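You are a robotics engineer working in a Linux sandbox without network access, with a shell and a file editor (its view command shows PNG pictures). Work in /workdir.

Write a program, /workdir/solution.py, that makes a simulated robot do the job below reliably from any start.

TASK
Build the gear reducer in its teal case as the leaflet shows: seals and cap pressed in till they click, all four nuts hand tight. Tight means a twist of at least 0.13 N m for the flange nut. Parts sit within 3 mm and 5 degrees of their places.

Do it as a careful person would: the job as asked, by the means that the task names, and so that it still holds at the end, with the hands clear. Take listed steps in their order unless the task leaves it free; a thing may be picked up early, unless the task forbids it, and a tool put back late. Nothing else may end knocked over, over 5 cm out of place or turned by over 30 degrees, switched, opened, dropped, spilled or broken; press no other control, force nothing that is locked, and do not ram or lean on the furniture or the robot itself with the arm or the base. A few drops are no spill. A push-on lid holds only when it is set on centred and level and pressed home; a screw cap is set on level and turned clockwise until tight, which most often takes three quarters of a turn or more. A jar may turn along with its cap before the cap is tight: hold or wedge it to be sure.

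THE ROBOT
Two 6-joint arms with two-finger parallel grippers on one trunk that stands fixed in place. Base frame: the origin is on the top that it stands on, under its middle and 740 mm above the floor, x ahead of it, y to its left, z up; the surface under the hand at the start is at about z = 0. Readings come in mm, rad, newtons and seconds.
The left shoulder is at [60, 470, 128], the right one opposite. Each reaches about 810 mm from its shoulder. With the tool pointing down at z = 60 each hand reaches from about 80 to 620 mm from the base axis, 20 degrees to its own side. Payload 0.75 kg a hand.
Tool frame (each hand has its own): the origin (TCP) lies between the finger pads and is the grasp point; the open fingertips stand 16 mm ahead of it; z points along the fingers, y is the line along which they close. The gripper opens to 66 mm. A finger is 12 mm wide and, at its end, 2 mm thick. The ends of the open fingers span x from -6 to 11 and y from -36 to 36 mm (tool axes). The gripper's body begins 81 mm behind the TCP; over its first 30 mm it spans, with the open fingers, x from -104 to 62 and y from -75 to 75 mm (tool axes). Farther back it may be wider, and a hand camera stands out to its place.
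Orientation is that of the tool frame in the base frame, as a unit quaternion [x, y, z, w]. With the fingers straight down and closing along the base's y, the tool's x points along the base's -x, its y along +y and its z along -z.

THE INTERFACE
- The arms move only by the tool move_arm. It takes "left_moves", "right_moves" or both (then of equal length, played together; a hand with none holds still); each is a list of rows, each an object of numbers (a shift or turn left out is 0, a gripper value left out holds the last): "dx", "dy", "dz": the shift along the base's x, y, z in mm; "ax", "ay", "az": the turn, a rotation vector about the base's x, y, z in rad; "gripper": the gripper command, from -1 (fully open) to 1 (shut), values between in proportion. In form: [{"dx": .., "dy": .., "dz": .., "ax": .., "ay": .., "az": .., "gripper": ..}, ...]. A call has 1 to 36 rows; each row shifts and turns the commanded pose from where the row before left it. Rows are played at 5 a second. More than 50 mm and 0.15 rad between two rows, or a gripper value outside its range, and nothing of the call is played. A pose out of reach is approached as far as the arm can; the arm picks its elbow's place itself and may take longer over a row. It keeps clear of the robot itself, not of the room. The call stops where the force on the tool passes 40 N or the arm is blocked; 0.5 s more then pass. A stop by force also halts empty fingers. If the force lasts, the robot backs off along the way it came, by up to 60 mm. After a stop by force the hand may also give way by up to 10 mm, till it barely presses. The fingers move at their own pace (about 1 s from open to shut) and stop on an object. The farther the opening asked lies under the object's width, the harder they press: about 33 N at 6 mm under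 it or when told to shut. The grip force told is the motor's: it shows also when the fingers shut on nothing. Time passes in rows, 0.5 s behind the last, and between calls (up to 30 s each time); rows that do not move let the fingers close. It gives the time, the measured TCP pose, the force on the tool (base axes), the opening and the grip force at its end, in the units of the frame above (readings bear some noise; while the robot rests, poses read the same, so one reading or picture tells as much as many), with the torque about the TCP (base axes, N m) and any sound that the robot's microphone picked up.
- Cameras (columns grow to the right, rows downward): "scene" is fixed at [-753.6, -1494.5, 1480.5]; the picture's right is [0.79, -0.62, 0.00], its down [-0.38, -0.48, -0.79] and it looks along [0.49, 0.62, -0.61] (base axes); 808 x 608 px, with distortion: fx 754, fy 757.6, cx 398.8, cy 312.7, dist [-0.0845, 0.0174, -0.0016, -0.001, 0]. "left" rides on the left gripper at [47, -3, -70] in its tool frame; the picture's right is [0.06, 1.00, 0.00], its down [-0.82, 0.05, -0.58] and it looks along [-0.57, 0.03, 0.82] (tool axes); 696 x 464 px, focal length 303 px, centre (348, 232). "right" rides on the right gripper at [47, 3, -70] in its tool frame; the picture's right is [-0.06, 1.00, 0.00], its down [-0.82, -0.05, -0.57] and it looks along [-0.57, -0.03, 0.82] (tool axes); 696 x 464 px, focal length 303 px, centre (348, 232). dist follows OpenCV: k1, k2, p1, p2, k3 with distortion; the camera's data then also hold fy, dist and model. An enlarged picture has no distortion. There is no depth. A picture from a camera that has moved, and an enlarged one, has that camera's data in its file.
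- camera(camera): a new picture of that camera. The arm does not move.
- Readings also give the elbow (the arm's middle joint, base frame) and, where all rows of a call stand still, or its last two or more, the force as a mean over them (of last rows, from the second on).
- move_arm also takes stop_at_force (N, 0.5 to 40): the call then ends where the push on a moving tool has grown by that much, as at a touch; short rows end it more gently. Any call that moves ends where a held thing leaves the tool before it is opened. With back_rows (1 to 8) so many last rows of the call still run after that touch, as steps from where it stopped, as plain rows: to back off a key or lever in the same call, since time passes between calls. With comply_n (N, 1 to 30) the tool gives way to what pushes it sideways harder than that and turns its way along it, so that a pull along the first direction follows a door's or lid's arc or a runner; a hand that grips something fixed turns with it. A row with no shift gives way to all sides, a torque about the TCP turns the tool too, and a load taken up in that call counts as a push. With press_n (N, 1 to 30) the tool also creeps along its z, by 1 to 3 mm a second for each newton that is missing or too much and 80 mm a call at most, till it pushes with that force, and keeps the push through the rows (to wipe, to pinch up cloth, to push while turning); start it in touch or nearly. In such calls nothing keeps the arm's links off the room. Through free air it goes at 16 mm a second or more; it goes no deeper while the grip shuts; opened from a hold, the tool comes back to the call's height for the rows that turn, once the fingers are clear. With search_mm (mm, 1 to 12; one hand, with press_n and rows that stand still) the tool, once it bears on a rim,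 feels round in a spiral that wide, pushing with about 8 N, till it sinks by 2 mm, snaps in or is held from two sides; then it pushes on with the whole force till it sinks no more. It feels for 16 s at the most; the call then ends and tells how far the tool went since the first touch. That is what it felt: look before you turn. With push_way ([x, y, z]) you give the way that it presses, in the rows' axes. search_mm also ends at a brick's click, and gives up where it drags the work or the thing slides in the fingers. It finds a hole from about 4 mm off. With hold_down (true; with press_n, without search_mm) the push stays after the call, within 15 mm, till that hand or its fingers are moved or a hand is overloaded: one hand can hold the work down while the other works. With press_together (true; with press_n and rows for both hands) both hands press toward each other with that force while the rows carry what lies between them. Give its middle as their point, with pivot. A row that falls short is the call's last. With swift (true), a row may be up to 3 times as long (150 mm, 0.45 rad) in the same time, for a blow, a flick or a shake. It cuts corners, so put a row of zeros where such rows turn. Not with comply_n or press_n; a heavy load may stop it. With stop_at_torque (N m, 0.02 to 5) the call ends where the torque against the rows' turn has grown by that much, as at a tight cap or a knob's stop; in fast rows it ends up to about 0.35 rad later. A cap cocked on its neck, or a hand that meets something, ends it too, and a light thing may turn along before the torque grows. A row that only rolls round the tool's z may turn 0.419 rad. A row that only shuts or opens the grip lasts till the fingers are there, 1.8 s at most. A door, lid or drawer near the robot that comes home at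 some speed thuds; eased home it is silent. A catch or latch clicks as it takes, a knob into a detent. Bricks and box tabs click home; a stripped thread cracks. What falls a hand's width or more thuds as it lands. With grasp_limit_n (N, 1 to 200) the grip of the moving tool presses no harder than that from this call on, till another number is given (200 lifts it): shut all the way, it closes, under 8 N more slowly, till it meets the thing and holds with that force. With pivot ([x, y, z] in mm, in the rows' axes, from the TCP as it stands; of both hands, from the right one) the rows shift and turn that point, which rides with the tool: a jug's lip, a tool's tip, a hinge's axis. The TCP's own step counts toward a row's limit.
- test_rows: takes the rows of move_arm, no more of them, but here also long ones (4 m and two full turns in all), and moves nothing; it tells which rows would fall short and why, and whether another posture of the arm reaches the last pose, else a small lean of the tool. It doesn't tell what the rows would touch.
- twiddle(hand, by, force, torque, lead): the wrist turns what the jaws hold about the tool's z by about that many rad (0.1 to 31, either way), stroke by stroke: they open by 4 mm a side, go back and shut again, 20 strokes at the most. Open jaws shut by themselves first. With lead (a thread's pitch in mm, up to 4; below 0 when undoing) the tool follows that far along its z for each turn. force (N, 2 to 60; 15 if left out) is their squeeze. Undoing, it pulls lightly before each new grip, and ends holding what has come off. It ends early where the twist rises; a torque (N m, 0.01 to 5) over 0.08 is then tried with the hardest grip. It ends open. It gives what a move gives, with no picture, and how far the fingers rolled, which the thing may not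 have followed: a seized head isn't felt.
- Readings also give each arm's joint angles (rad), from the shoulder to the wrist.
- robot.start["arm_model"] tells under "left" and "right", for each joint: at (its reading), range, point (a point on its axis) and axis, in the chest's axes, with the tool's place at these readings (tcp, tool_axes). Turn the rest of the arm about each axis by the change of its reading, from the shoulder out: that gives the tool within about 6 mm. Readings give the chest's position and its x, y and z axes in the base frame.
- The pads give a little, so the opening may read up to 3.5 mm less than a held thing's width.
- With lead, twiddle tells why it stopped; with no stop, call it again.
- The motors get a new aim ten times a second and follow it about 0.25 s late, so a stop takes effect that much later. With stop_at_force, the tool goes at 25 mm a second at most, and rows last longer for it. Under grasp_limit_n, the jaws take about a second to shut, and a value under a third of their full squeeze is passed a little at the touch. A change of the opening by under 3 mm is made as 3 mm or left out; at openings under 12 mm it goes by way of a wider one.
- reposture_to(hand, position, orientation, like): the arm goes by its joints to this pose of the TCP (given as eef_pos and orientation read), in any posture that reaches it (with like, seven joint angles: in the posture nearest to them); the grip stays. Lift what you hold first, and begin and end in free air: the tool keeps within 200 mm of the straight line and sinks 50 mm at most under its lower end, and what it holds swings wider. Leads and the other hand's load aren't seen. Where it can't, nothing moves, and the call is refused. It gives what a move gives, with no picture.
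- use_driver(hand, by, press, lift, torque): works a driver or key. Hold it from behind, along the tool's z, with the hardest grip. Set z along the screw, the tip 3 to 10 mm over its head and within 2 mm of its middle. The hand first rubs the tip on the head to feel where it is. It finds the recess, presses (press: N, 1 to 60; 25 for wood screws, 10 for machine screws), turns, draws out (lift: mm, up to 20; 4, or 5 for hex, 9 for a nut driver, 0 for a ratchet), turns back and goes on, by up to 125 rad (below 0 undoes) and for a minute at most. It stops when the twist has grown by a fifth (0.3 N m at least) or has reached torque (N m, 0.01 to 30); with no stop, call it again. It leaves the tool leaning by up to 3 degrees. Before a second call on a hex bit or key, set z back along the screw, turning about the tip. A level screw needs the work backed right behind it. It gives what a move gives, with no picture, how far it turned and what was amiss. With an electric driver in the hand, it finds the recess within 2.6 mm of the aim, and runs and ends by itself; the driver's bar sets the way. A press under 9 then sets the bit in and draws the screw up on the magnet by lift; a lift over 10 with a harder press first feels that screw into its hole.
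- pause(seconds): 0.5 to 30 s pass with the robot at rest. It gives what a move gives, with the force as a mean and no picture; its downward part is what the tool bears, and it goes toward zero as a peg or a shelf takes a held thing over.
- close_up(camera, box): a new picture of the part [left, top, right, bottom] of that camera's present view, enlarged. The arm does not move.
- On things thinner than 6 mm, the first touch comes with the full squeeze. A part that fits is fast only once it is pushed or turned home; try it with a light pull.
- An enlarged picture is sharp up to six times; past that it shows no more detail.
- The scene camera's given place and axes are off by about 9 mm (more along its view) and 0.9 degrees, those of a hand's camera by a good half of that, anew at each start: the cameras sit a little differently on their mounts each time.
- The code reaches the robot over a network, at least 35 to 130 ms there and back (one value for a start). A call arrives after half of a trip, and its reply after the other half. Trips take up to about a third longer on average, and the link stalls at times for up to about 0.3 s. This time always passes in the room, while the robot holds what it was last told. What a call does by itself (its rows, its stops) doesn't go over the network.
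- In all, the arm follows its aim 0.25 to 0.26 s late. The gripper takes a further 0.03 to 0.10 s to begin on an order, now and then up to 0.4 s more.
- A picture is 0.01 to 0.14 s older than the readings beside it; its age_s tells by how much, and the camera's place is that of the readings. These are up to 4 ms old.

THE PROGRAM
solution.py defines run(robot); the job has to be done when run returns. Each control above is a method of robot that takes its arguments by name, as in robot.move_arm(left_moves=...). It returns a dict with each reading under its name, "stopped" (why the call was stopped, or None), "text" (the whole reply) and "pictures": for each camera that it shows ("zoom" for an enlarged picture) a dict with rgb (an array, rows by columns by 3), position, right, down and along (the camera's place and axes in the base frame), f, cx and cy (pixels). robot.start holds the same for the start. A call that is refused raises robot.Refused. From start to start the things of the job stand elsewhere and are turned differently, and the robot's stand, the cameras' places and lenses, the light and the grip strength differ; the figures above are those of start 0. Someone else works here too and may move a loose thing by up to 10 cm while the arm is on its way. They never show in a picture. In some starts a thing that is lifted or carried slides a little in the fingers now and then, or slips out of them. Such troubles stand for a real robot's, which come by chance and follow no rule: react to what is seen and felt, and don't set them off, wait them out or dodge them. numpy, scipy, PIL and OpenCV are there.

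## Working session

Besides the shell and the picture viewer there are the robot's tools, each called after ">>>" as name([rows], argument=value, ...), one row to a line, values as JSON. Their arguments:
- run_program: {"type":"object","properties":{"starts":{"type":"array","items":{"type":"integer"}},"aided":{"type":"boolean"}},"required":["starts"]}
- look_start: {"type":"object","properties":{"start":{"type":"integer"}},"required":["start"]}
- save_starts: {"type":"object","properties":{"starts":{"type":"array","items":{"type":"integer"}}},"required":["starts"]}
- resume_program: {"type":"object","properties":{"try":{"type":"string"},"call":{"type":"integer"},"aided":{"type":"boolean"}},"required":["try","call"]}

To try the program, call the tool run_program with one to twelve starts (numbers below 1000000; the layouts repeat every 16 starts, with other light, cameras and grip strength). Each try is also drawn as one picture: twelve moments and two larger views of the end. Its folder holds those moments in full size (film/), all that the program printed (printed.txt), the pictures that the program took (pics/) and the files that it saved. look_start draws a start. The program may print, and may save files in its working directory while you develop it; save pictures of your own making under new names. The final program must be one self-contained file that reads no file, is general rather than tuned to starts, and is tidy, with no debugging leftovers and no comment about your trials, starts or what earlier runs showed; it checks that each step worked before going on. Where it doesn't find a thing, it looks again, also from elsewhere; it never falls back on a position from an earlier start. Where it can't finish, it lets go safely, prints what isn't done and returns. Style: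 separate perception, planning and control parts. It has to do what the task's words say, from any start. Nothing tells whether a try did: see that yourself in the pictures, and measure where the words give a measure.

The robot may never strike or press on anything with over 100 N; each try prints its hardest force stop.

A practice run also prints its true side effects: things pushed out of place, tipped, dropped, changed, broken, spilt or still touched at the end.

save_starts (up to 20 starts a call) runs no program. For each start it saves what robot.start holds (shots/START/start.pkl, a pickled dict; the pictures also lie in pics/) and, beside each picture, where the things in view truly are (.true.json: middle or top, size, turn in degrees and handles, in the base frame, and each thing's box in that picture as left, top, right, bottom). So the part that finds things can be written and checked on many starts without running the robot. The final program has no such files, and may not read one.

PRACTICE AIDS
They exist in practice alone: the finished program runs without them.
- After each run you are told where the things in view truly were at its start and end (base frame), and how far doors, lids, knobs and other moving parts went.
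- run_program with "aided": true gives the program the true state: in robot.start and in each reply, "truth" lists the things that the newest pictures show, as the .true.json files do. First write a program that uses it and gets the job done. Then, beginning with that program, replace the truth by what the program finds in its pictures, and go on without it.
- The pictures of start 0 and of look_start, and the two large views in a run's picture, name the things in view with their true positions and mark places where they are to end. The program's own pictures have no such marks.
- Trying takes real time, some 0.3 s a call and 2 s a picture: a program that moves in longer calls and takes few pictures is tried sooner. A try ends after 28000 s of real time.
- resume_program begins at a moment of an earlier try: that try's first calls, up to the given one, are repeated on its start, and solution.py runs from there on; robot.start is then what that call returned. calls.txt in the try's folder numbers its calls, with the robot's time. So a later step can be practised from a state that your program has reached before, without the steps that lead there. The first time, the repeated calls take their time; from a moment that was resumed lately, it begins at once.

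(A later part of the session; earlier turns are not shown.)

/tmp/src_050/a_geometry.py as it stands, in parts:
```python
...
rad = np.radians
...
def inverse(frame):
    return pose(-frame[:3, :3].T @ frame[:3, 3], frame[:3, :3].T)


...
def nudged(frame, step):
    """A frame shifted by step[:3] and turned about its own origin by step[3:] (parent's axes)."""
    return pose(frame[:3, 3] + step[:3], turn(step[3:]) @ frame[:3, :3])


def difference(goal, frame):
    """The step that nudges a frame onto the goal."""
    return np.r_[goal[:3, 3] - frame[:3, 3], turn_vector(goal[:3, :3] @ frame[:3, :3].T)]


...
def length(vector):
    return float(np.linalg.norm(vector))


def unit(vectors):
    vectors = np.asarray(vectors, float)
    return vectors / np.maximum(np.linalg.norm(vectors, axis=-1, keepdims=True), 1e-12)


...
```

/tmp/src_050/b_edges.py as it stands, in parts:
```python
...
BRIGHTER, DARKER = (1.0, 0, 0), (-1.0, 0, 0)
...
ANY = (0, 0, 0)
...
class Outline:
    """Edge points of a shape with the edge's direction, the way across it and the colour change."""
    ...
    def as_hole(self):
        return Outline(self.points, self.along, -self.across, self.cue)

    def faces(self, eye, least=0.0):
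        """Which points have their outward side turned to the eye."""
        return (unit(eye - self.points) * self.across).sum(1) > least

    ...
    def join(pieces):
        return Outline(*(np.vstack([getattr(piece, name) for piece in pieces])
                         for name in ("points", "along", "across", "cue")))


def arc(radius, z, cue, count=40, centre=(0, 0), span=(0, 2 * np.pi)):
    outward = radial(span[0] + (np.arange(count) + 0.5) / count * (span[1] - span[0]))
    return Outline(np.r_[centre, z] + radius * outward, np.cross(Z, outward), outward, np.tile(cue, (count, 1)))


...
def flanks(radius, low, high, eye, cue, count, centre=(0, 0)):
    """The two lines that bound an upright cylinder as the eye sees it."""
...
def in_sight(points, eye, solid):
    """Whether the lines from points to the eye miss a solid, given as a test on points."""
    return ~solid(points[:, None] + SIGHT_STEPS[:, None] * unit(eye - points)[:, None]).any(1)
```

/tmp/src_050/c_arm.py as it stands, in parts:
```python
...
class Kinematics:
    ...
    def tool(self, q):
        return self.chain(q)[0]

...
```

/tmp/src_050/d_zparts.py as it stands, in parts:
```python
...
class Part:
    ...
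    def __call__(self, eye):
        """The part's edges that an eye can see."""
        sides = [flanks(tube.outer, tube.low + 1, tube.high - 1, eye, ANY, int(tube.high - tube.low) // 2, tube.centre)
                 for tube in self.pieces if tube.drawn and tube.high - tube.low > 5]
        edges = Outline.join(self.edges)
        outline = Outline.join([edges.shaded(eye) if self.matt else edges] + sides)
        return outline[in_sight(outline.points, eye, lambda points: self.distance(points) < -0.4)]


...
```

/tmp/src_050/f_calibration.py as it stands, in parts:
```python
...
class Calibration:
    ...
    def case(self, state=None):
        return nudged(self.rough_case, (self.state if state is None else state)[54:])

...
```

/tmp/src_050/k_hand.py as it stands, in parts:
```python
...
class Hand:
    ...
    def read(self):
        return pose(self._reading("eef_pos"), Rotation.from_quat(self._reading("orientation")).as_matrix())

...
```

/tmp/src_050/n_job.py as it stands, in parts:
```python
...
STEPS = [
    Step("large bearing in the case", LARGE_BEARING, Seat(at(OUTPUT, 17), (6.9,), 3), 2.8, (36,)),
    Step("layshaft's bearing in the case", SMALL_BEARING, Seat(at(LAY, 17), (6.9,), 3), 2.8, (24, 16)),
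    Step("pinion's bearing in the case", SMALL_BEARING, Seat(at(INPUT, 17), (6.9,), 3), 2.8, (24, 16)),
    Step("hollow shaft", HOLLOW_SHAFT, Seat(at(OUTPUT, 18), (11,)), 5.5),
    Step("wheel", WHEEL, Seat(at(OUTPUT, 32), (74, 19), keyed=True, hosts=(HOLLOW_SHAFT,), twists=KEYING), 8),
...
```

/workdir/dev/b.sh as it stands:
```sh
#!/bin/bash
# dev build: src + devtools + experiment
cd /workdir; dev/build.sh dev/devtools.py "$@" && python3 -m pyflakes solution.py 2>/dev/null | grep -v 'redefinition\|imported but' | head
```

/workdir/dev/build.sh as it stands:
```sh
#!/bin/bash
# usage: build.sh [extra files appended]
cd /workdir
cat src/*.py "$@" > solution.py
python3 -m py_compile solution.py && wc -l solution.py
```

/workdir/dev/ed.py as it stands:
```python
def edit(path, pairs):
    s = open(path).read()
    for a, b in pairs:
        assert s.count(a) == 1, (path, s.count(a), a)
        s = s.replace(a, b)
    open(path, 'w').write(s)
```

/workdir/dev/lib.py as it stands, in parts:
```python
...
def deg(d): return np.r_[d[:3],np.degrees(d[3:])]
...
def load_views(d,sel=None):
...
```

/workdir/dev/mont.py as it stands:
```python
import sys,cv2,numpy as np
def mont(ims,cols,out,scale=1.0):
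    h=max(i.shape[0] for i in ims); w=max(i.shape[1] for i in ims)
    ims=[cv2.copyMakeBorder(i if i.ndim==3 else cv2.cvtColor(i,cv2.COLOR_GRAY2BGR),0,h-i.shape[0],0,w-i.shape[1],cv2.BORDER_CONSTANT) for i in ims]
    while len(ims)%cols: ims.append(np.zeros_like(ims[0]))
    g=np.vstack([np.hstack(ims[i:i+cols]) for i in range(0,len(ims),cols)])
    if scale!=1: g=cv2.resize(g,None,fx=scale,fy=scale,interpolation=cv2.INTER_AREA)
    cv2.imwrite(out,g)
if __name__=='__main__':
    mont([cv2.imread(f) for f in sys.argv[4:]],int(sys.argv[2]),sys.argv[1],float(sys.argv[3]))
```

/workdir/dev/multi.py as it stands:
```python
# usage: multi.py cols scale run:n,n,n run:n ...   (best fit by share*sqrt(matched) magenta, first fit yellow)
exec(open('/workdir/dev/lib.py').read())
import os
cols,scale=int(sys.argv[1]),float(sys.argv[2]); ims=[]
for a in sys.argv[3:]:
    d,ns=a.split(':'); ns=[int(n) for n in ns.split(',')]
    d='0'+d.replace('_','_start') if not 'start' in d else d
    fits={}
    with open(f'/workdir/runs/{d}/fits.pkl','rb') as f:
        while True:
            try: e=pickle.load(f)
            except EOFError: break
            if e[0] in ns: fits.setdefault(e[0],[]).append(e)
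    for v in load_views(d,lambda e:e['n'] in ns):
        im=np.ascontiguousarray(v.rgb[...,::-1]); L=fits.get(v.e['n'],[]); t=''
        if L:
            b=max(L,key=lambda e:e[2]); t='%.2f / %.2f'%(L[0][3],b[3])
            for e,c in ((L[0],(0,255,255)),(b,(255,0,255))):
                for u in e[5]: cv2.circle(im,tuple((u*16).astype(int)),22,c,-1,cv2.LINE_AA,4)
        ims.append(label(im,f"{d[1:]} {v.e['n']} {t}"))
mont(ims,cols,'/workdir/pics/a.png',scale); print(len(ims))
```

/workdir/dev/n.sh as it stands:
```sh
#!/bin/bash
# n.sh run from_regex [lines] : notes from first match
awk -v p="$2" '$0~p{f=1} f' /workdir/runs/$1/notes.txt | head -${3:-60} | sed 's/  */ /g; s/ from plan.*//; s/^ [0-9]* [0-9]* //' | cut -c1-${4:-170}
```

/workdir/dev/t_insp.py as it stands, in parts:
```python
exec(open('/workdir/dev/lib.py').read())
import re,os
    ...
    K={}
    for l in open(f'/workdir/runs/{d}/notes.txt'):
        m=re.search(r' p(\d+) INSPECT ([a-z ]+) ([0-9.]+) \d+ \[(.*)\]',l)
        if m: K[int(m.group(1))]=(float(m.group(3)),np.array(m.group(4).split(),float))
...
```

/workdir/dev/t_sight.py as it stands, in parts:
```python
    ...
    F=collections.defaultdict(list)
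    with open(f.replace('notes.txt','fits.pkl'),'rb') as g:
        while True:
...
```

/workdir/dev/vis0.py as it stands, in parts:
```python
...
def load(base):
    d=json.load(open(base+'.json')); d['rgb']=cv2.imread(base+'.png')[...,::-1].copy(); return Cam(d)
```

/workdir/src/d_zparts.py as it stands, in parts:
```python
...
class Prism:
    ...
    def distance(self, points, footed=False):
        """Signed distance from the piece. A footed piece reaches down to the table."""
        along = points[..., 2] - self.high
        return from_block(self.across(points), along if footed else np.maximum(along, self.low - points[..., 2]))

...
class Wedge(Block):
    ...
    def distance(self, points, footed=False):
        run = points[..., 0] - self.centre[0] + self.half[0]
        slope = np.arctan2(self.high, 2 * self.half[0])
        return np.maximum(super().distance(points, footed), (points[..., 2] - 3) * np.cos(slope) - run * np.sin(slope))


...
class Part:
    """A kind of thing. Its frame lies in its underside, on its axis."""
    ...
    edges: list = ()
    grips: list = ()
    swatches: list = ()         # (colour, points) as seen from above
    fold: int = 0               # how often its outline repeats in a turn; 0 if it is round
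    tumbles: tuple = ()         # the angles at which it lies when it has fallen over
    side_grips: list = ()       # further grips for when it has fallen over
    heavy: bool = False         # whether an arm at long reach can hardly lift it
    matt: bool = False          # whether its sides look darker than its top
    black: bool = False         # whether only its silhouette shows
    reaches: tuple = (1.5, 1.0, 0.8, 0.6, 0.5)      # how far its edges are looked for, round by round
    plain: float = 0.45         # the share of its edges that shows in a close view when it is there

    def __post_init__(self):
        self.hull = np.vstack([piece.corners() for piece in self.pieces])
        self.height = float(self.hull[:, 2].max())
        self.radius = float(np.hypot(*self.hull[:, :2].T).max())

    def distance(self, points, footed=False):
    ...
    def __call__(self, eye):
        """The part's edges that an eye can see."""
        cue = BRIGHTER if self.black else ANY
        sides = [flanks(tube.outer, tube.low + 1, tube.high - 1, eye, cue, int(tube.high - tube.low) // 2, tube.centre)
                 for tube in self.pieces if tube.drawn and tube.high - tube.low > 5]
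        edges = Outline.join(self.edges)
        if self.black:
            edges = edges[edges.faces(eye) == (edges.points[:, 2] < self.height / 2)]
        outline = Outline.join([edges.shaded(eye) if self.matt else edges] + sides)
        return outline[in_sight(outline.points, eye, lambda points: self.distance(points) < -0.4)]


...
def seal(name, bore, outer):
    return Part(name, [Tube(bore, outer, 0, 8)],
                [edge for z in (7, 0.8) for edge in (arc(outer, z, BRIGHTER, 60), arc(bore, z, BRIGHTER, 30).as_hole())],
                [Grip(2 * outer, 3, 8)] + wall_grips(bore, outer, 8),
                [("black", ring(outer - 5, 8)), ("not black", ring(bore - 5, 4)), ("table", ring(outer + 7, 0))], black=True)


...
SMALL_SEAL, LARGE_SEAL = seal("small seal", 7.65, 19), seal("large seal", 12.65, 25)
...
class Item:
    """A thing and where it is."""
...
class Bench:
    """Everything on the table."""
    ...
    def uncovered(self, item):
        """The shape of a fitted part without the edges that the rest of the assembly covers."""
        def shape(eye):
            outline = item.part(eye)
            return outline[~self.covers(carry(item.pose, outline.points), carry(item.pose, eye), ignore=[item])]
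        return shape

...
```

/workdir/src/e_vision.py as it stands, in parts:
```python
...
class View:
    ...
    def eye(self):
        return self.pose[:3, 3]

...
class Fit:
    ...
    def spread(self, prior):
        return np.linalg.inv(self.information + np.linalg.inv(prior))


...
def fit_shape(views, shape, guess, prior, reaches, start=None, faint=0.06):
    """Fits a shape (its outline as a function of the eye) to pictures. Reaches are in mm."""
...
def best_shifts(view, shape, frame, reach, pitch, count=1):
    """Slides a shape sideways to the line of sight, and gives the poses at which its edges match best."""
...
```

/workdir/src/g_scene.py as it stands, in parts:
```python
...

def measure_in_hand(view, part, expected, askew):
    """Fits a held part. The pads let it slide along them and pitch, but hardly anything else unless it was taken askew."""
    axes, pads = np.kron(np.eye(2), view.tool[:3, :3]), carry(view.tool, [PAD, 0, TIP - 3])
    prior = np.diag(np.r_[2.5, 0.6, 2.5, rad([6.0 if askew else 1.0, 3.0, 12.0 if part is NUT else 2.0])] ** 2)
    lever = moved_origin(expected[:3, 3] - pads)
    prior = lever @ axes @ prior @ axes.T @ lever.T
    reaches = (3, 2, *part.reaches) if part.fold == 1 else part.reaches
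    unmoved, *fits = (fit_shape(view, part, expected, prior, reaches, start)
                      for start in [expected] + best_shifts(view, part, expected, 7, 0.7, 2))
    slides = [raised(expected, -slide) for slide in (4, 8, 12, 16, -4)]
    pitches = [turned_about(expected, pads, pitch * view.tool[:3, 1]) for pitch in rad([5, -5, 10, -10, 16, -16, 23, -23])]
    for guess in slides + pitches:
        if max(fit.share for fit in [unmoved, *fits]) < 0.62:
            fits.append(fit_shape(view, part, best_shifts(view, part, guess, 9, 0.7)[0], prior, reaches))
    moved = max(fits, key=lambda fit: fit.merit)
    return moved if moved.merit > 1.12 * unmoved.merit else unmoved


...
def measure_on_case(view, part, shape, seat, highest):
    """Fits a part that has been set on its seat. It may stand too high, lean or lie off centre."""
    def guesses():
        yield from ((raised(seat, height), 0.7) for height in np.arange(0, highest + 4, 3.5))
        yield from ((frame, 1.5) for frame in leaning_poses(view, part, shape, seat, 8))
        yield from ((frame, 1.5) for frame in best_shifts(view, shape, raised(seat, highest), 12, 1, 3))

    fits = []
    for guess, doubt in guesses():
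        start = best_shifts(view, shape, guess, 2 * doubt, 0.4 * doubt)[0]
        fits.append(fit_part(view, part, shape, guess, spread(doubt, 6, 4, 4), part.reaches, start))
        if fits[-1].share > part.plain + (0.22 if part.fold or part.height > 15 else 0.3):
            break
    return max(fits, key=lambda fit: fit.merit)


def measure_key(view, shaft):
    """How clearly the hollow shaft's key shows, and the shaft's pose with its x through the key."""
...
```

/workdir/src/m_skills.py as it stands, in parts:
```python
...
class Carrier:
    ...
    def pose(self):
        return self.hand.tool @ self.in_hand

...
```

```bash
cd /workdir; dev/n.sh 050_start61 "CHECKPOINT large seal" 14 330 | cut -c1-330; rm -f pics/a.png; python dev/multi.py 3 0.85 50_61:317 45_46:233 50_54:217
```

```text
2068 1237 c882 p316 CHECKPOINT large seal 882
2068 1237 c882 p316 PLAN large seal [ 568.96 -332.12 -0.68] right 0.0 [ 0. 0. 20. 50.] 34 True
2071 1242 c885 p317 sight large seal 0.0 [ 3.84 -7.44 0. 0. 0. 0. ]
2071 1242 c885 p317 TROUBLE Missing('the large seal is not where it was')
2109 1277 c925 p343 STOCK [('large seal', [627.0, -397.0, -1.0], [0.93, 0.81]), ('nut', [161.0, -1.0, 0.0], [0.96, 0.79]), ('nut', [312.0, -200.0, 0.0], [0.9, 0.78]), ('nut', [226.0, 45.0, -0.0], [0.96, 0.72]), ('nut', [205.0, -337.0, -0.0], [0.9, 0.76])]
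2110 1277 c925 p343 PLAN large seal [ 627.02 -397.21 -0.78] right 0.0 [ 4. 0. 10. 50.] 32 True
2117 1295 c929 p344 sight large seal 0.95 [ 0.41 -0.45 -1.18 0.02 -0.06 -0. ]
2119 1297 c932 p345 sight large seal 0.96 [-0. 0.3 0.35 0.02 -0.05 -0. ]
2120 1302 c935 p345 at grasp [-0.03 -0.87 -1.51 0.11 -0. -0.17]
2121 1303 c936 p345 gripped 47.4 50
2123 1305 c938 p346 in hand 0.76 95 [-1.16 -0.02 2.01 0.06 -2.28 -0.01] [-1.27 -0.04 1.44 0.42 -2.46 -0.2 ]
2127 1310 c940 p347 in hand 0.76 96 [ 0.04 0.05 0.11 -0.08 -0.18 -0. ] [-1.23 0.01 1.55 0.34 -2.64 -0.2 ]
2127 1310 c941 p348 case seen 0.76 336 [-0.53 -0.3 -0.85 -0.06 -0.08 0.03]
2129 1312 c942 p348 go 34.5 [0. 0.] [-0.88 -0.86 31.44 0.02 0.25 -0.02] [1.1 1.7 1.7]
3
```

View /workdir/pics/a.png

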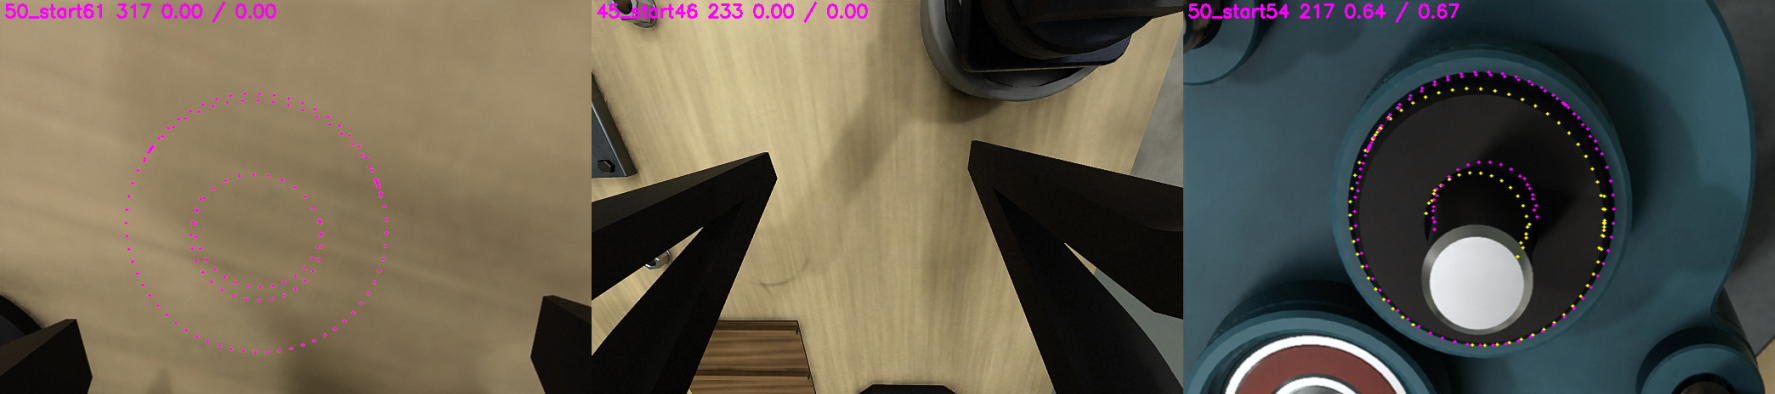

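```bash
cd /workdir; cat > /tmp/e6.py <<'E'
exec(open('/workdir/dev/ed.py').read())
edit('/workdir/src/g_scene.py',[('''    return max(fits, key=lambda fit: fit.merit)


def measure_key''','''    return max(fits, key=lambda fit: fit.merit / (1 + length((fit.pose - seat)[:3, 3]) / 100))


def measure_key''')])
E
python /tmp/e6.py; cat > /tmp/t_insp2.py <<'E'
exec(open('/workdir/dev/lib.py').read())
import re,os,collections
names=[s.name for s in STEPS]
call0=Part.__call__
def mk(mode):
    def call(self,eye):
        if not self.black: return call0(self,eye)
        edges=Outline.join(self.edges); sil=edges.faces(eye)==(edges.points[:,2]<4)
        cue=BRIGHTER if mode!='old' else ANY
        edges=Outline(edges.points,edges.along,edges.across,np.where(sil[:,None],cue,ANY).astype(float))
        t=self.pieces[0]; o=Outline.join([edges,flanks(t.outer,1,7,eye,cue,4)])
        return o[in_sight(o.points,eye,lambda p:self.distance(p)<-.4)]
    return call
R=collections.defaultdict(list)
for d in sys.argv[1:]:
    K={}; L=open(f'/workdir/runs/{d}/notes.txt').read().split('\n')
    for l,l2 in zip(L,L[1:]):
        m=re.search(r' p(\d+) INSPECT ([a-z ]+) ([0-9.]+) \d+ \[(.*)\]',l); t=re.search(r'seal \[(.*?)\] t(\d+) y\S+ z\[([\d.]+), ([\d.]+)',l2)
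        if m and t and 'seal' in l: K[int(m.group(1))]=(int(t.group(2)),(float(t.group(3))+float(t.group(4)))/2-4)
    for v in load_views(d,lambda e:e['n'] in K):
        k=names.index(v.e['tag']); case=v.e['case']
        B=Bench(case,[]); B.fitted=[Item(s.part,case@s.seat.pose) for s in STEPS[:k+1]]; it=B.fitted[-1]
        for mode in ('old','mixed'):
            Part.__call__=mk(mode)
            f=measure_on_case(v,it.part,B.uncovered(it),it.pose,STEPS[k].seat.entry); m=deg(difference(f.pose,it.pose))
            R[mode].append((f.share,length(m[:2]),f.pose[2,3]-K[v.e['n']][1],length(m[3:5])-K[v.e['n']][0]))
for k,L in R.items(): print(k,len(L)); print(np.percentile(L,[0,5,50,95,100],axis=0).T)
E
python /tmp/t_insp2.py $(cd runs; ls -d 045* 048* 050* | grep -v 045_start46)
```

```text
old 45
[[ 0.63  0.68  0.78  0.84  0.88]
 [ 0.22  0.25  0.48  1.44  1.52]
 [-0.05  0.27  1.1   3.11  4.11]
 [ 0.07  0.12  0.81  9.12 17.12]]
mixed 45
[[ 0.46  0.51  0.64  0.73  0.77]
 [ 0.1   0.23  0.66  1.76  1.97]
 [-0.17  0.11  1.98  4.08  5.48]
 [-1.71  0.09  1.86 19.99 24.65]]
```

```bash
cd /workdir; cat > dev/t_first.py <<'E'
import re,glob,sys,numpy as np,collections
np.set_printoptions(precision=2,suppress=True)
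R=collections.defaultdict(list); E=collections.defaultdict(list)
for f in sorted(sum((glob.glob(f'/workdir/runs/{p}*/notes.txt') for p in sys.argv[1:]),[])):
    first=False
    for l in open(f):
        m=re.search(r'CHECKPOINT (.*) \d+',l)
        if m: step=m.group(1)
        m=re.search(r'PLAN ([a-z ]+) \[[^\]]*\] \w+ ([\d.]+) \[([^\]]*)\]',l)
        if m: part=m.group(1); first=float(m.group(2))==0; lean=float(m.group(3).split()[0])
        m=re.search(r'p(\d+) in hand ([\d.]+) (\d+) \[([^\]]*)\]',l)
        if m and first: R[part].append(np.array(m.group(4).split(),float)); first=False
        m=re.search(r'ENTERED (\d+)',l)
        if m: E[step[:3] if step.startswith('nut') else step].append(int(m.group(1)))
for p,L in R.items(): L=np.array(L); print('%-14s n=%3d median'%(p,len(L)),np.median(L,0),'mad',(1.48*np.median(abs(L-np.median(L,0)),0)))
for p,L in E.items(): print('%-34s'%p,'n',len(L),'first try %.2f'%np.mean(np.array(L)==0),sorted(L)[-6:])
E
python dev/t_first.py 045 048 050
```

```text
small bearing  n= 80 median [-0.29 -0.04 -0.04  0.03 -0.93  0.01] mad [0.42 0.24 0.37 0.13 0.44 0.06]
hollow shaft   n= 25 median [-0.01  0.24  0.02 -0.1  -0.05  0.  ] mad [0.27 0.55 0.33 0.4  0.22 0.04]
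wheel          n= 29 median [ 0.18  0.12  0.5   0.    0.01 -0.05] mad [0.31 0.46 0.3  0.13 0.21 0.16]
sleeve         n= 29 median [-0.24  0.08  0.17  0.03 -0.36  0.  ] mad [0.25 0.31 0.3  0.19 0.21 0.04]
layshaft       n= 25 median [ 0.   -0.08  0.18 -0.01 -0.08 -0.02] mad [0.36 0.31 0.3  0.37 0.18 0.27]
input pinion   n= 33 median [-0.16  0.01  0.19 -0.02 -0.12 -0.06] mad [0.67 0.67 0.37 0.22 0.49 0.5 ]
gasket         n= 23 median [ 0.41 -0.02  0.71 -0.16 -0.12  0.  ] mad [0.31 0.4  0.83 0.99 0.25 0.49]
cover          n= 23 median [-0.1   0.04  0.17 -0.05 -0.33 -0.11] mad [0.18 0.49 0.24 0.1  0.18 0.24]
large bearing  n= 24 median [-0.15 -0.07  0.04  0.02 -0.46  0.  ] mad [0.38 0.27 0.36 0.16 0.23 0.03]
small seal     n= 23 median [-1.   -0.04  1.5  -0.03 -1.08  0.03] mad [0.5  0.25 0.34 0.12 0.3  0.1 ]
cap            n= 24 median [-0.22 -0.04  0.27 -0.04 -0.65  0.01] mad [0.3  0.24 0.3  0.13 0.19 0.04]
large seal     n= 22 median [-0.93 -0.06  1.64 -0.01 -1.63 -0.01] mad [0.28 0.18 0.41 0.1  0.27 0.03]
nut            n= 21 median [ 0.09  0.08 -0.03  0.01 -0.09  0.06] mad [0.3  0.25 0.28 0.1  0.24 0.36]
large bearing in the case          n 25 first try 1.00 [0, 0, 0, 0, 0, 0]
layshaft's bearing in the case     n 26 first try 1.00 [0, 0, 0, 0, 0, 0]
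pinion's bearing in the case       n 29 first try 1.00 [0, 0, 0, 0, 0, 0]
hollow shaft                       n 25 first try 1.00 [0, 0, 0, 0, 0, 0]
wheel                              n 25 first try 0.88 [0, 0, 0, 1, 1, 3]
sleeve                             n 26 first try 0.92 [0, 0, 0, 0, 1, 1]
layshaft                           n 24 first try 0.50 [1, 1, 1, 1, 2, 2]
input pinion                       n 23 first try 0.61 [1, 1, 1, 2, 5, 8]
cover                              n 23 first try 0.87 [0, 0, 0, 1, 1, 4]
large bearing in the cover         n 23 first try 1.00 [0, 0, 0, 0, 0, 0]
layshaft's bearing in the cover    n 23 first try 1.00 [0, 0, 0, 0, 0, 0]
pinion's bearing in the cover      n 23 first try 1.00 [0, 0, 0, 0, 0, 0]
small seal                         n 23 first try 0.87 [0, 0, 0, 1, 3, 4]
large seal                         n 22 first try 0.77 [0, 1, 1, 1, 1, 1]
nut                                n 20 first try 0.95 [0, 0, 0, 0, 0, 1]
```

```bash
cd /workdir; cat > /tmp/t_seal.py <<'E'
exec(open('/workdir/dev/lib.py').read())
import re,collections
D=[]
for f in sorted(glob.glob('/workdir/runs/04[58]*/notes.txt')+glob.glob('/workdir/runs/050*/notes.txt')):
    d=f.split('/')[-2]; P={}; first=False
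    for l in open(f):
        m=re.search(r'PLAN ([a-z ]+) \[[^\]]*\] \w+ ([\d.]+) ',l)
        if m: part=m.group(1); first=float(m.group(2))==0 and 'seal' in part
        m=re.search(r'p(\d+) in hand ([\d.]+) (\d+) \[([^\]]*)\]',l)
        if m and first: P[int(m.group(1))]=(part,np.array(m.group(4).split(),float)); first=False
    F=collections.defaultdict(list)
    with open(f.replace('notes.txt','fits.pkl'),'rb') as h:
        while True:
            try: e=pickle.load(h)
            except EOFError: break
            if e[0] in P or e[0]+1 in P: F[e[0]].append(e[:5])
    V={v.e['n']:v for v in load_views(d,lambda e:e['n'] in P or e['n']+1 in P)}
    for n,(name,c) in P.items():
        v=V[n]; b=max(F[n],key=lambda e:e[2]); c=np.r_[c[:3],rad(c[3:])]
        D.append((name,v,v.tool@nudged(inverse(v.tool)@b[4],-c),V[n-1],max(F[n-1],key=lambda e:e[2])[4]))
pickle.dump(0,open('/tmp/x','wb'))
for name,bore,outer in (('small seal',7.65,19),('large seal',12.65,25)):
  for do,zt,zb,db in ((0,7,.8,0),(-.3,7,.8,0),(-.6,7,.8,0),(0,6.5,1.3,0),(-.3,7,1.3,0),(-.3,7,.8,-.3),(-.3,7,.8,.3)):
    p=seal(name,bore,outer+do); p.edges=[e for z in (zt,zb) for e in (arc(outer+do,z,BRIGHTER,60),arc(bore+db,z,BRIGHTER,30).as_hole())]
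    A=[];B=[]
    for nm,v,ex,v0,F0 in D:
        if nm!=name: continue
        f=measure_in_hand(v,p,ex,False); A.append(np.r_[deg(difference(inverse(v.tool)@f.pose,inverse(v.tool)@ex))[[0,2,4]],f.share])
        f=fit_shape(v0,p,F0,spread(3,3,1.5,5),p.reaches); B.append((f.pose[2,3]-F0[2,3],f.share))
    print(name,do,zt,zb,db,'hand',np.median(A,0),'table',np.median(B,0))
E
python /tmp/t_seal.py
```

```text
small seal 0 7 0.8 0 hand [-0.76  1.03 -0.82  0.71] table [-0.01  0.96]
small seal -0.3 7 0.8 0 hand [-0.41  0.37 -0.92  0.73] table [1.33 0.96]
small seal -0.6 7 0.8 0 hand [-0.16  0.21 -2.32  0.78] table [2.62 0.93]
small seal 0 6.5 1.3 0 hand [-1.54  2.95 -2.25  0.69] table [-0.15  0.74]
small seal -0.3 7 1.3 0 hand [-0.83  1.48 -3.59  0.66] table [1.26 0.75]
small seal -0.3 7 0.8 -0.3 hand [-0.69  0.95 -2.18  0.85] table [1.18 0.88]
small seal -0.3 7 0.8 0.3 hand [-0.97  1.56 -2.53  0.64] table [1.31 0.72]
large seal 0 7 0.8 0 hand [-1.31  2.06 -1.84  0.72] table [0.   0.98]
large seal -0.3 7 0.8 0 hand [-0.88  1.08 -1.31  0.7 ] table [1.26 0.97]
large seal -0.6 7 0.8 0 hand [-0.21  0.72 -5.3   0.69] table [2.39 0.83]
large seal 0 6.5 1.3 0 hand [-1.23  2.22 -5.44  0.65] table [0.5  0.87]
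large seal -0.3 7 1.3 0 hand [-0.7   1.84 -5.48  0.69] table [1.19 0.85]
large seal -0.3 7 0.8 -0.3 hand [-0.61  0.89 -2.08  0.66] table [1.08 0.85]
large seal -0.3 7 0.8 0.3 hand [-0.6   1.52 -5.15  0.63] table [1.2 0.7]
```

```bash
cd /workdir; python - <<'E'
s=open('/tmp/t_seal.py').read()
s=s[:s.index('for name,bore,outer')]+'''
class Sq:
    def __init__(s,p,M,Mb): s.p,s.M,s.Mb,s.fold,s.reaches=p,M,Mb,p.fold,p.reaches
    def __call__(s,eye):
        o=s.p(eye); inner=(np.hypot(*o.points[:,:2].T)<15)[:,None]; return Outline(np.where(inner,o.points@s.Mb,o.points@s.M),o.along,o.across,o.cue)
for name,p in (('small seal',SMALL_SEAL),('large seal',LARGE_SEAL)):
  for dy,dx,by,bx in ((0,0,0,0),(-.5,0,0,0),(-1,0,0,0),(-.5,.5,0,0),(-1,.5,0,0),(-.5,0,-.5,0),(-.5,.5,-.5,.5),(-1,.5,-.5,.25),(-.7,.3,-.3,.1)):
    A=[]
    for nm,v,ex,v0,F0 in D:
        if nm!=name: continue
        y=unit((ex[:3,:3].T@v.tool[:3,1])*(1,1,0)); x=np.cross(y,Z); r=p.radius; b=p.pieces[0].inner
        f=measure_in_hand(v,Sq(p,np.eye(3)+dy/r*np.outer(y,y)+dx/r*np.outer(x,x),np.eye(3)+by/b*np.outer(y,y)+bx/b*np.outer(x,x)),ex,False); A.append(np.r_[deg(difference(inverse(v.tool)@f.pose,inverse(v.tool)@ex))[[0,2,4]],f.share])
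    print(name,dy,dx,by,bx,'hand',np.median(A,0),np.std(A,0))
'''
open('/tmp/t_seal2.py','w').write(s)
E
python /tmp/t_seal2.py
```

```text
small seal 0 0 0 0 hand [-0.76  1.03 -0.82  0.71] [0.43 0.33 0.3  0.04]
small seal -0.5 0 0 0 hand [-0.66  0.8  -0.79  0.94] [0.42 0.23 0.19 0.02]
small seal -1 0 0 0 hand [ 0.16 -0.61  0.36  0.92] [0.4  0.21 0.32 0.02]
small seal -0.5 0.5 0 0 hand [-0.95  1.33  0.36  0.91] [0.42 0.23 0.38 0.05]
small seal -1 0.5 0 0 hand [-0.08 -0.3   1.74  0.82] [0.4  0.25 0.76 0.04]
small seal -0.5 0 -0.5 0 hand [-0.71  0.94 -1.03  0.89] [0.42 0.23 0.22 0.04]
small seal -0.5 0.5 -0.5 0.5 hand [-0.9   1.15  0.79  0.87] [0.43 0.26 0.35 0.02]
small seal -1 0.5 -0.5 0.25 hand [-0.35 -0.07  1.09  0.8 ] [0.42 0.45 0.63 0.07]
small seal -0.7 0.3 -0.3 0.1 hand [-0.55  0.6   0.22  0.96] [0.42 0.23 0.29 0.05]
large seal 0 0 0 0 hand [-1.31  2.06 -1.84  0.72] [0.55 0.46 1.57 0.05]
large seal -0.5 0 0 0 hand [-0.65  1.06 -0.92  0.8 ] [0.39 0.26 0.25 0.04]
large seal -1 0 0 0 hand [-0.04 -0.06  0.19  0.85] [0.36 0.24 0.18 0.02]
large seal -0.5 0.5 0 0 hand [-1.02  1.65 -0.2   0.89] [0.4  0.27 0.2  0.04]
large seal -1 0.5 0 0 hand [-0.29  0.21  2.22  0.75] [0.35 0.27 0.6  0.04]
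large seal -0.5 0 -0.5 0 hand [-0.59  0.86 -1.03  0.86] [0.4  0.25 0.21 0.06]
large seal -0.5 0.5 -0.5 0.5 hand [-0.94  1.49  0.49  0.89] [0.4  0.28 0.19 0.03]
large seal -1 0.5 -0.5 0.25 hand [-0.28  0.4   0.91  0.85] [0.36 0.26 0.52 0.06]
large seal -0.7 0.3 -0.3 0.1 hand [-0.65  1.01 -0.15  0.99] [0.38 0.25 0.19 0.05]
```

```bash
cd /workdir; cat > /tmp/e7.py <<'E'
exec(open('/workdir/dev/ed.py').read())
edit('/workdir/src/d_zparts.py',[('''    black: bool = False         # whether only its silhouette shows
''',''),('''        cue = BRIGHTER if self.black else ANY
''',''),('eye, cue, int(tube.high','eye, ANY, int(tube.high'),('''        if self.black:
            edges = edges[edges.faces(eye) == (edges.points[:, 2] < self.height / 2)]
''',''),('''arc(outer, z, BRIGHTER, 60), arc(bore, z, BRIGHTER, 30).as_hole()''','''arc(outer, z, ANY, 60), arc(bore, z, ANY, 30).as_hole()'''),(''', black=True)''',')')])
edit('/workdir/src/g_scene.py',[('''def measure_in_hand(view, part, expected, askew):
    """Fits a held part. The pads let it slide along them and pitch, but hardly anything else unless it was taken askew."""
''','''def squeezed(seal_part, line):
    """The dark silhouette of a seal that the pads squeeze along a line."""
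    line = unit(line * (1, 1, 0))
    across = np.cross(line, Z)
    stretch = np.eye(3) + (0.2 * np.outer(across, across) - 0.85 * np.outer(line, line)) / seal_part.radius

    def shape(eye):
        outline = seal_part(eye)
        outline = outline[outline.faces(eye) == (outline.points[:, 2] < seal_part.height / 2)]
        return Outline(outline.points @ stretch, outline.along, outline.across, np.tile(BRIGHTER, (len(outline), 1)))
    return shape


def measure_in_hand(view, part, expected, askew):
    """Fits a held part. The pads let it slide along them and pitch, but hardly anything else unless it was taken askew."""
    squashes = part in (SMALL_SEAL, LARGE_SEAL) and view.opening > 1.5 * part.radius
    shape = squeezed(part, view.tool[:3, 1] @ expected[:3, :3]) if squashes else part
'''),('''(fit_shape(view, part, expected, prior, reaches, start)
                      for start in [expected] + best_shifts(view, part, expected, 7, 0.7, 2))''','''(fit_shape(view, shape, expected, prior, reaches, start)
                      for start in [expected] + best_shifts(view, shape, expected, 7, 0.7, 2))'''),
('fit_shape(view, part, best_shifts(view, part, guess, 9, 0.7)[0], prior, reaches)','fit_shape(view, shape, best_shifts(view, shape, guess, 9, 0.7)[0], prior, reaches)'),
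('rad([5, -5, 10, -10, 16, -16, 23, -23])','rad([5, -5, 10, -10, 16, -16, 23, -23, 31, -31])')])
E
python /tmp/e7.py; rm -f pics/a.png; python dev/t_inh3.py 'seal' 045 048 050
```

```text
45_32 209 small seal old 99 0.84 2.0 | new 66 0.88 0.8 [ 0.5 -0.2 -0.4  0.1  0.7  0.1]
45_32 232 large seal old 74 0.60 3.2 | new 62 0.78 2.5 [ 0.8  0.1 -1.6 -0.3  1.8 -0.2]
45_33 199 large seal old 79 0.64 0.8 | new 72 0.90 2.1 [ 0.6  0.2 -1.3  0.   1.8  0.1]
45_33 201 large seal old 79 0.63 1.1 | new 63 0.79 2.5 [ 0.7 -0.2 -1.2  0.1  2.8  0. ]
45_39 187 small seal old 94 0.88 1.2 | new 72 0.97 1.4 [ 0.5  0.1 -1.   0.1  0.9 -0.1]
45_39 189 small seal old 93 0.87 0.4 | new 70 0.96 2.4 [ 1.3 -0.1 -1.7  0.1  1.3 -0.1]
45_39 209 large seal old 96 0.77 2.0 | new 77 0.95 1.3 [ 0.6 -0.2 -0.5  0.2  1.4  0.1]
45_39 211 large seal old 85 0.68 0.5 | new 72 0.89 3.7 [ 1.3  0.  -2.2  0.1  2.8  0. ]
45_43 241 large seal old 84 0.68 0.9 | new 75 0.94 1.9 [ 0.9  0.  -1.  -0.2  1.5 -0.1]
45_43 243 large seal old 76 0.61 0.7 | new 65 0.81 2.0 [ 0.6  0.  -1.2 -0.1  1.7 -0.1]
45_44 226 large seal old 77 0.62 1.6 | new 78 0.96 1.7 [ 0.7  0.6 -0.7 -0.5  1.6 -0.3]
45_44 228 large seal old 87 0.70 0.9 | new 69 0.86 2.6 [ 1.1 -0.4 -1.3 -0.2  2.3 -0. ]
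45_46 211 small seal old 100 0.86 0.2 | new 71 0.95 2.8 [ 1.1  0.2 -1.9  0.2  2.1 -0.2]
48_46 243 small seal old 99 0.86 0.3 | new 70 0.92 2.3 [ 0.9  0.1 -1.6  0.3  1.9 -0.2]
48_46 263 large seal old 64 0.60 5.7 | new 76 1.00 0.9 [-0.3 -0.1  0.6  0.2  0.2  0.3]
48_46 264 large seal old 69 0.65 0.6 | new 71 0.93 4.9 [ 0.4  0.2 -1.1  0.1  8.4  0.1]
48_47 202 small seal old 54 0.50 1.5 | new 26 1.00 8.1 [ 2.4  0.1 -1.7  0.  22.5 -0.1]
48_47 203 small seal old 64 0.50 5.6 | new 19 0.70 8.2 [ 1.1 -0.6 -1.5  0.1 22.2 -0.3]
48_47 204 small seal old 81 0.62 8.0 | new 19 0.68 9.1 [-2.5  2.7 -4.3 -0.1 11.   0.2]
48_47 224 large seal old 77 0.62 1.3 | new 67 0.84 1.7 [ 0.8 -0.1 -0.8  0.1  1.6 -0. ]
48_48 187 small seal old 95 0.83 2.3 | new 62 0.82 0.6 [ 0.4 -0.3 -0.1  0.1  0.5  0.1]
48_48 207 large seal old 80 0.65 3.0 | new 81 1.00 0.8 [-0.1  0.1  0.5 -0.5  0.2 -0.2]
48_48 208 large seal old 79 0.64 0.8 | new 77 0.94 2.4 [ 0.5  0.1 -1.4 -0.3  2.  -0.3]
48_48 210 large seal old 83 0.66 1.5 | new 68 0.83 3.0 [ 1.   0.  -1.7  0.1  2.7 -0. ]
48_48 212 large seal old 113 0.90 5.0 | new 47 0.60 10.6 [ 0.2  0.6 -4.7  0.3 13.5 -0.1]
48_49 273 small seal old 94 0.86 0.8 | new 70 0.96 1.8 [ 0.4 -0.1 -1.5  0.2  1.  -0.3]
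48_49 275 small seal old 93 0.85 0.4 | new 61 0.85 2.4 [ 1.1  0.2 -1.8  0.2  1.  -0.3]
48_49 293 large seal old 77 0.61 4.0 | new 81 0.99 1.2 [-0.8 -0.2  0.7 -0.   0.  -0.2]
48_49 294 large seal old 80 0.64 0.7 | new 75 0.93 3.1 [ 1.1  0.7 -1.5 -0.   3.  -0. ]
48_49 296 large seal old 85 0.68 0.9 | new 65 0.79 2.7 [ 0.3 -0.4 -1.4  0.4  3.  -0.1]
48_50 183 small seal old 97 0.91 1.2 | new 72 0.97 1.5 [ 0.8 -0.2 -1.   0.3  1.  -0.1]
48_50 185 small seal old 95 0.89 0.4 | new 66 0.90 2.4 [ 1.   0.2 -1.8  0.1  1.4 -0.1]
48_50 187 small seal old 93 0.86 0.1 | new 71 0.97 2.7 [ 1.3  0.1 -2.   0.1  1.4 -0.1]
48_50 207 large seal old 91 0.73 4.9 | new 82 1.00 1.7 [-1.5  0.2  0.6  0.   0.1  0.1]
48_50 208 large seal old 90 0.72 0.6 | new 73 0.91 3.5 [ 1.4 -0.1 -2.1  0.2  2.6  0.1]
48_50 210 large seal old 89 0.71 0.3 | new 62 0.78 3.6 [ 1.5  0.  -2.2 -0.   2.5 -0. ]
48_51 217 large seal old 81 0.65 0.9 | new 79 0.96 1.9 [ 0.3  0.  -1.1 -0.4  1.6 -0.3]
48_51 219 large seal old 81 0.65 3.9 | new 59 0.73 2.4 [ 0.7 -0.2 -1.1 -0.2  2.6 -0.2]
48_56 197 large seal old 81 0.65 3.8 | new 65 0.80 0.9 [-0.8 -0.2  0.3 -0.1 -0.1 -0.2]
48_56 200 large seal old 79 0.64 0.5 | new 65 0.80 2.4 [ 0.8  0.1 -1.3 -0.1  2.2  0. ]
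50_38 207 small seal old 94 0.83 1.2 | new 73 0.94 1.7 [ 0.8 -0.2 -1.   0.   1.5  0.1]
50_38 209 small seal old 96 0.84 0.1 | new 67 0.88 2.8 [ 1.1 -0.  -1.9 -0.1  2.2  0.1]
50_38 228 large seal old 84 0.68 0.9 | new 76 0.95 1.8 [ 0.9  0.  -0.9  0.1  1.5  0.1]
50_38 230 large seal old 81 0.66 0.9 | new 69 0.85 2.7 [ 0.4 -0.4 -1.6  0.1  2.4  0.1]
50_53 201 large seal old 76 0.61 0.5 | new 70 0.85 2.4 [ 0.5 -0.1 -1.6  0.2  1.7  0.2]
50_54 214 small seal old 86 0.81 0.5 | new 64 0.89 2.3 [ 0.8  0.4 -1.6 -0.   1.8 -0.1]
50_54 237 large seal old 93 0.76 3.4 | new 77 0.99 0.9 [-0.8  0.1  0.2 -0.   0.2  0. ]
50_54 238 large seal old 89 0.72 1.4 | new 73 0.92 2.7 [ 1.4  0.4 -1.2  0.   2.4 -0.1]
50_54 240 large seal old 83 0.67 0.6 | new 65 0.83 4.0 [ 1.1 -0.3 -2.5  0.1  3.   0.1]
50_55 211 large seal old 88 0.72 0.5 | new 78 0.97 2.2 [ 0.9 -0.1 -1.2 -0.2  1.8 -0.1]
50_55 213 large seal old 77 0.63 0.9 | new 71 0.89 2.5 [ 0.7 -0.1 -1.6  0.2  1.9  0.1]
50_58 221 small seal old 96 0.86 2.5 | new 68 0.93 0.5 [ 0.   0.3 -0.2 -0.2  0.2  0.3]
50_58 224 small seal old 99 0.88 0.6 | new 66 0.89 2.5 [ 1.1 -0.3 -1.9  0.   1.2  0. ]
50_58 227 small seal old 92 0.83 0.6 | new 63 0.85 2.8 [ 1.1 -0.1 -2.2  0.2  1.2 -0.2]
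50_58 228 small seal old 66 0.58 1.7 | new 38 0.54 6.4 [ -0.3   0.2  -2.6  -0.  -10.8   0. ]
50_58 247 large seal old 86 0.69 0.9 | new 66 0.82 2.0 [ 0.9  0.3 -1.2 -0.5  1.2 -0.2]
50_58 249 large seal old 80 0.65 1.0 | new 68 0.84 2.5 [ 0.8  0.4 -1.3 -0.4  2.3 -0.1]
50_59 219 large seal old 80 0.63 0.6 | new 76 0.94 2.3 [ 0.6  0.2 -1.5 -0.1  1.7 -0. ]
50_59 221 large seal old 83 0.66 1.3 | new 67 0.82 2.2 [ 0.9  0.1 -0.8 -0.1  2.7  0. ]
50_61 298 small seal old 95 0.82 2.6 | new 74 0.99 0.8 [-0.5  0.2  0.1  0.2  0.9  0. ]
50_61 299 small seal old 102 0.88 0.7 | new 69 0.92 1.9 [ 0.9  0.1 -1.3  0.1  1.2 -0. ]
50_61 301 small seal old 101 0.86 0.5 | new 64 0.85 2.3 [ 1.1 -0.2 -1.4  0.1  1.9 -0. ]
50_61 346 large seal old 95 0.76 3.2 | new 78 0.99 0.2 [-0.  -0.   0.   0.   0.4  0. ]
50_61 347 large seal old 96 0.76 0.2 | new 75 0.95 3.4 [ 1.3  0.1 -2.  -0.2  2.6  0. ]
50_61 349 large seal old 94 0.75 0.6 | new 67 0.84 3.2 [ 1.5  0.2 -1.6 -0.1  2.7 -0.1]
50_67 253 small seal old 93 0.85 0.4 | new 62 0.85 2.5 [ 0.7 -0.1 -2.   0.1  1.4 -0.1]
small seal 77 share old [0.54 0.77 0.84] new [0.66 0.83 0.93] move old [1.   2.55] new [1.63 2.78]
large seal 71 share old [0.59 0.61 0.65] new [0.48 0.76 0.89] move old [1.08 3.93] new [2.   3.66]
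12.47752857208252
```

View /workdir/pics/a.png

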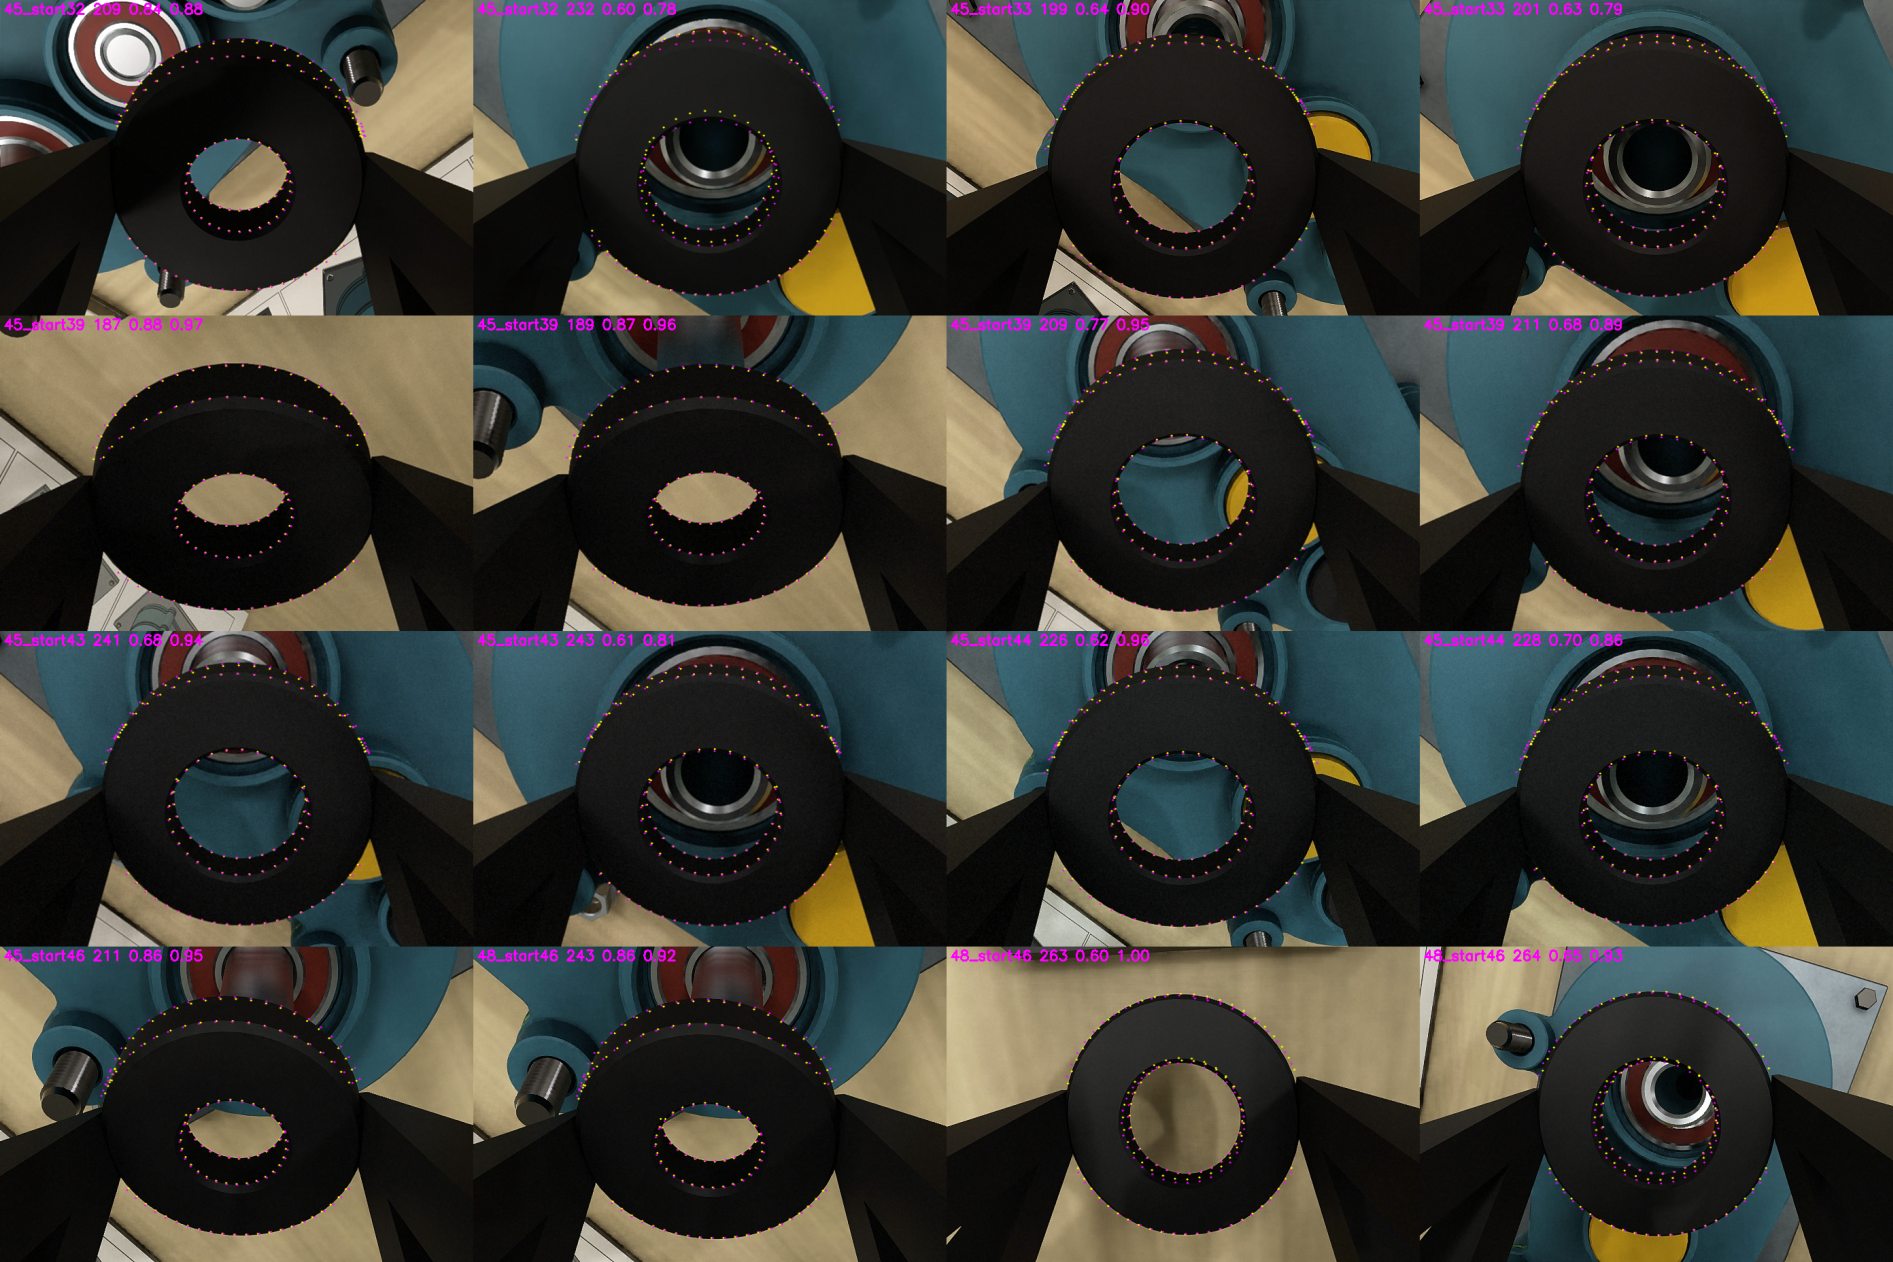

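```bash
cd /workdir
dev/b.sh
```

```text
2815 solution.py
```

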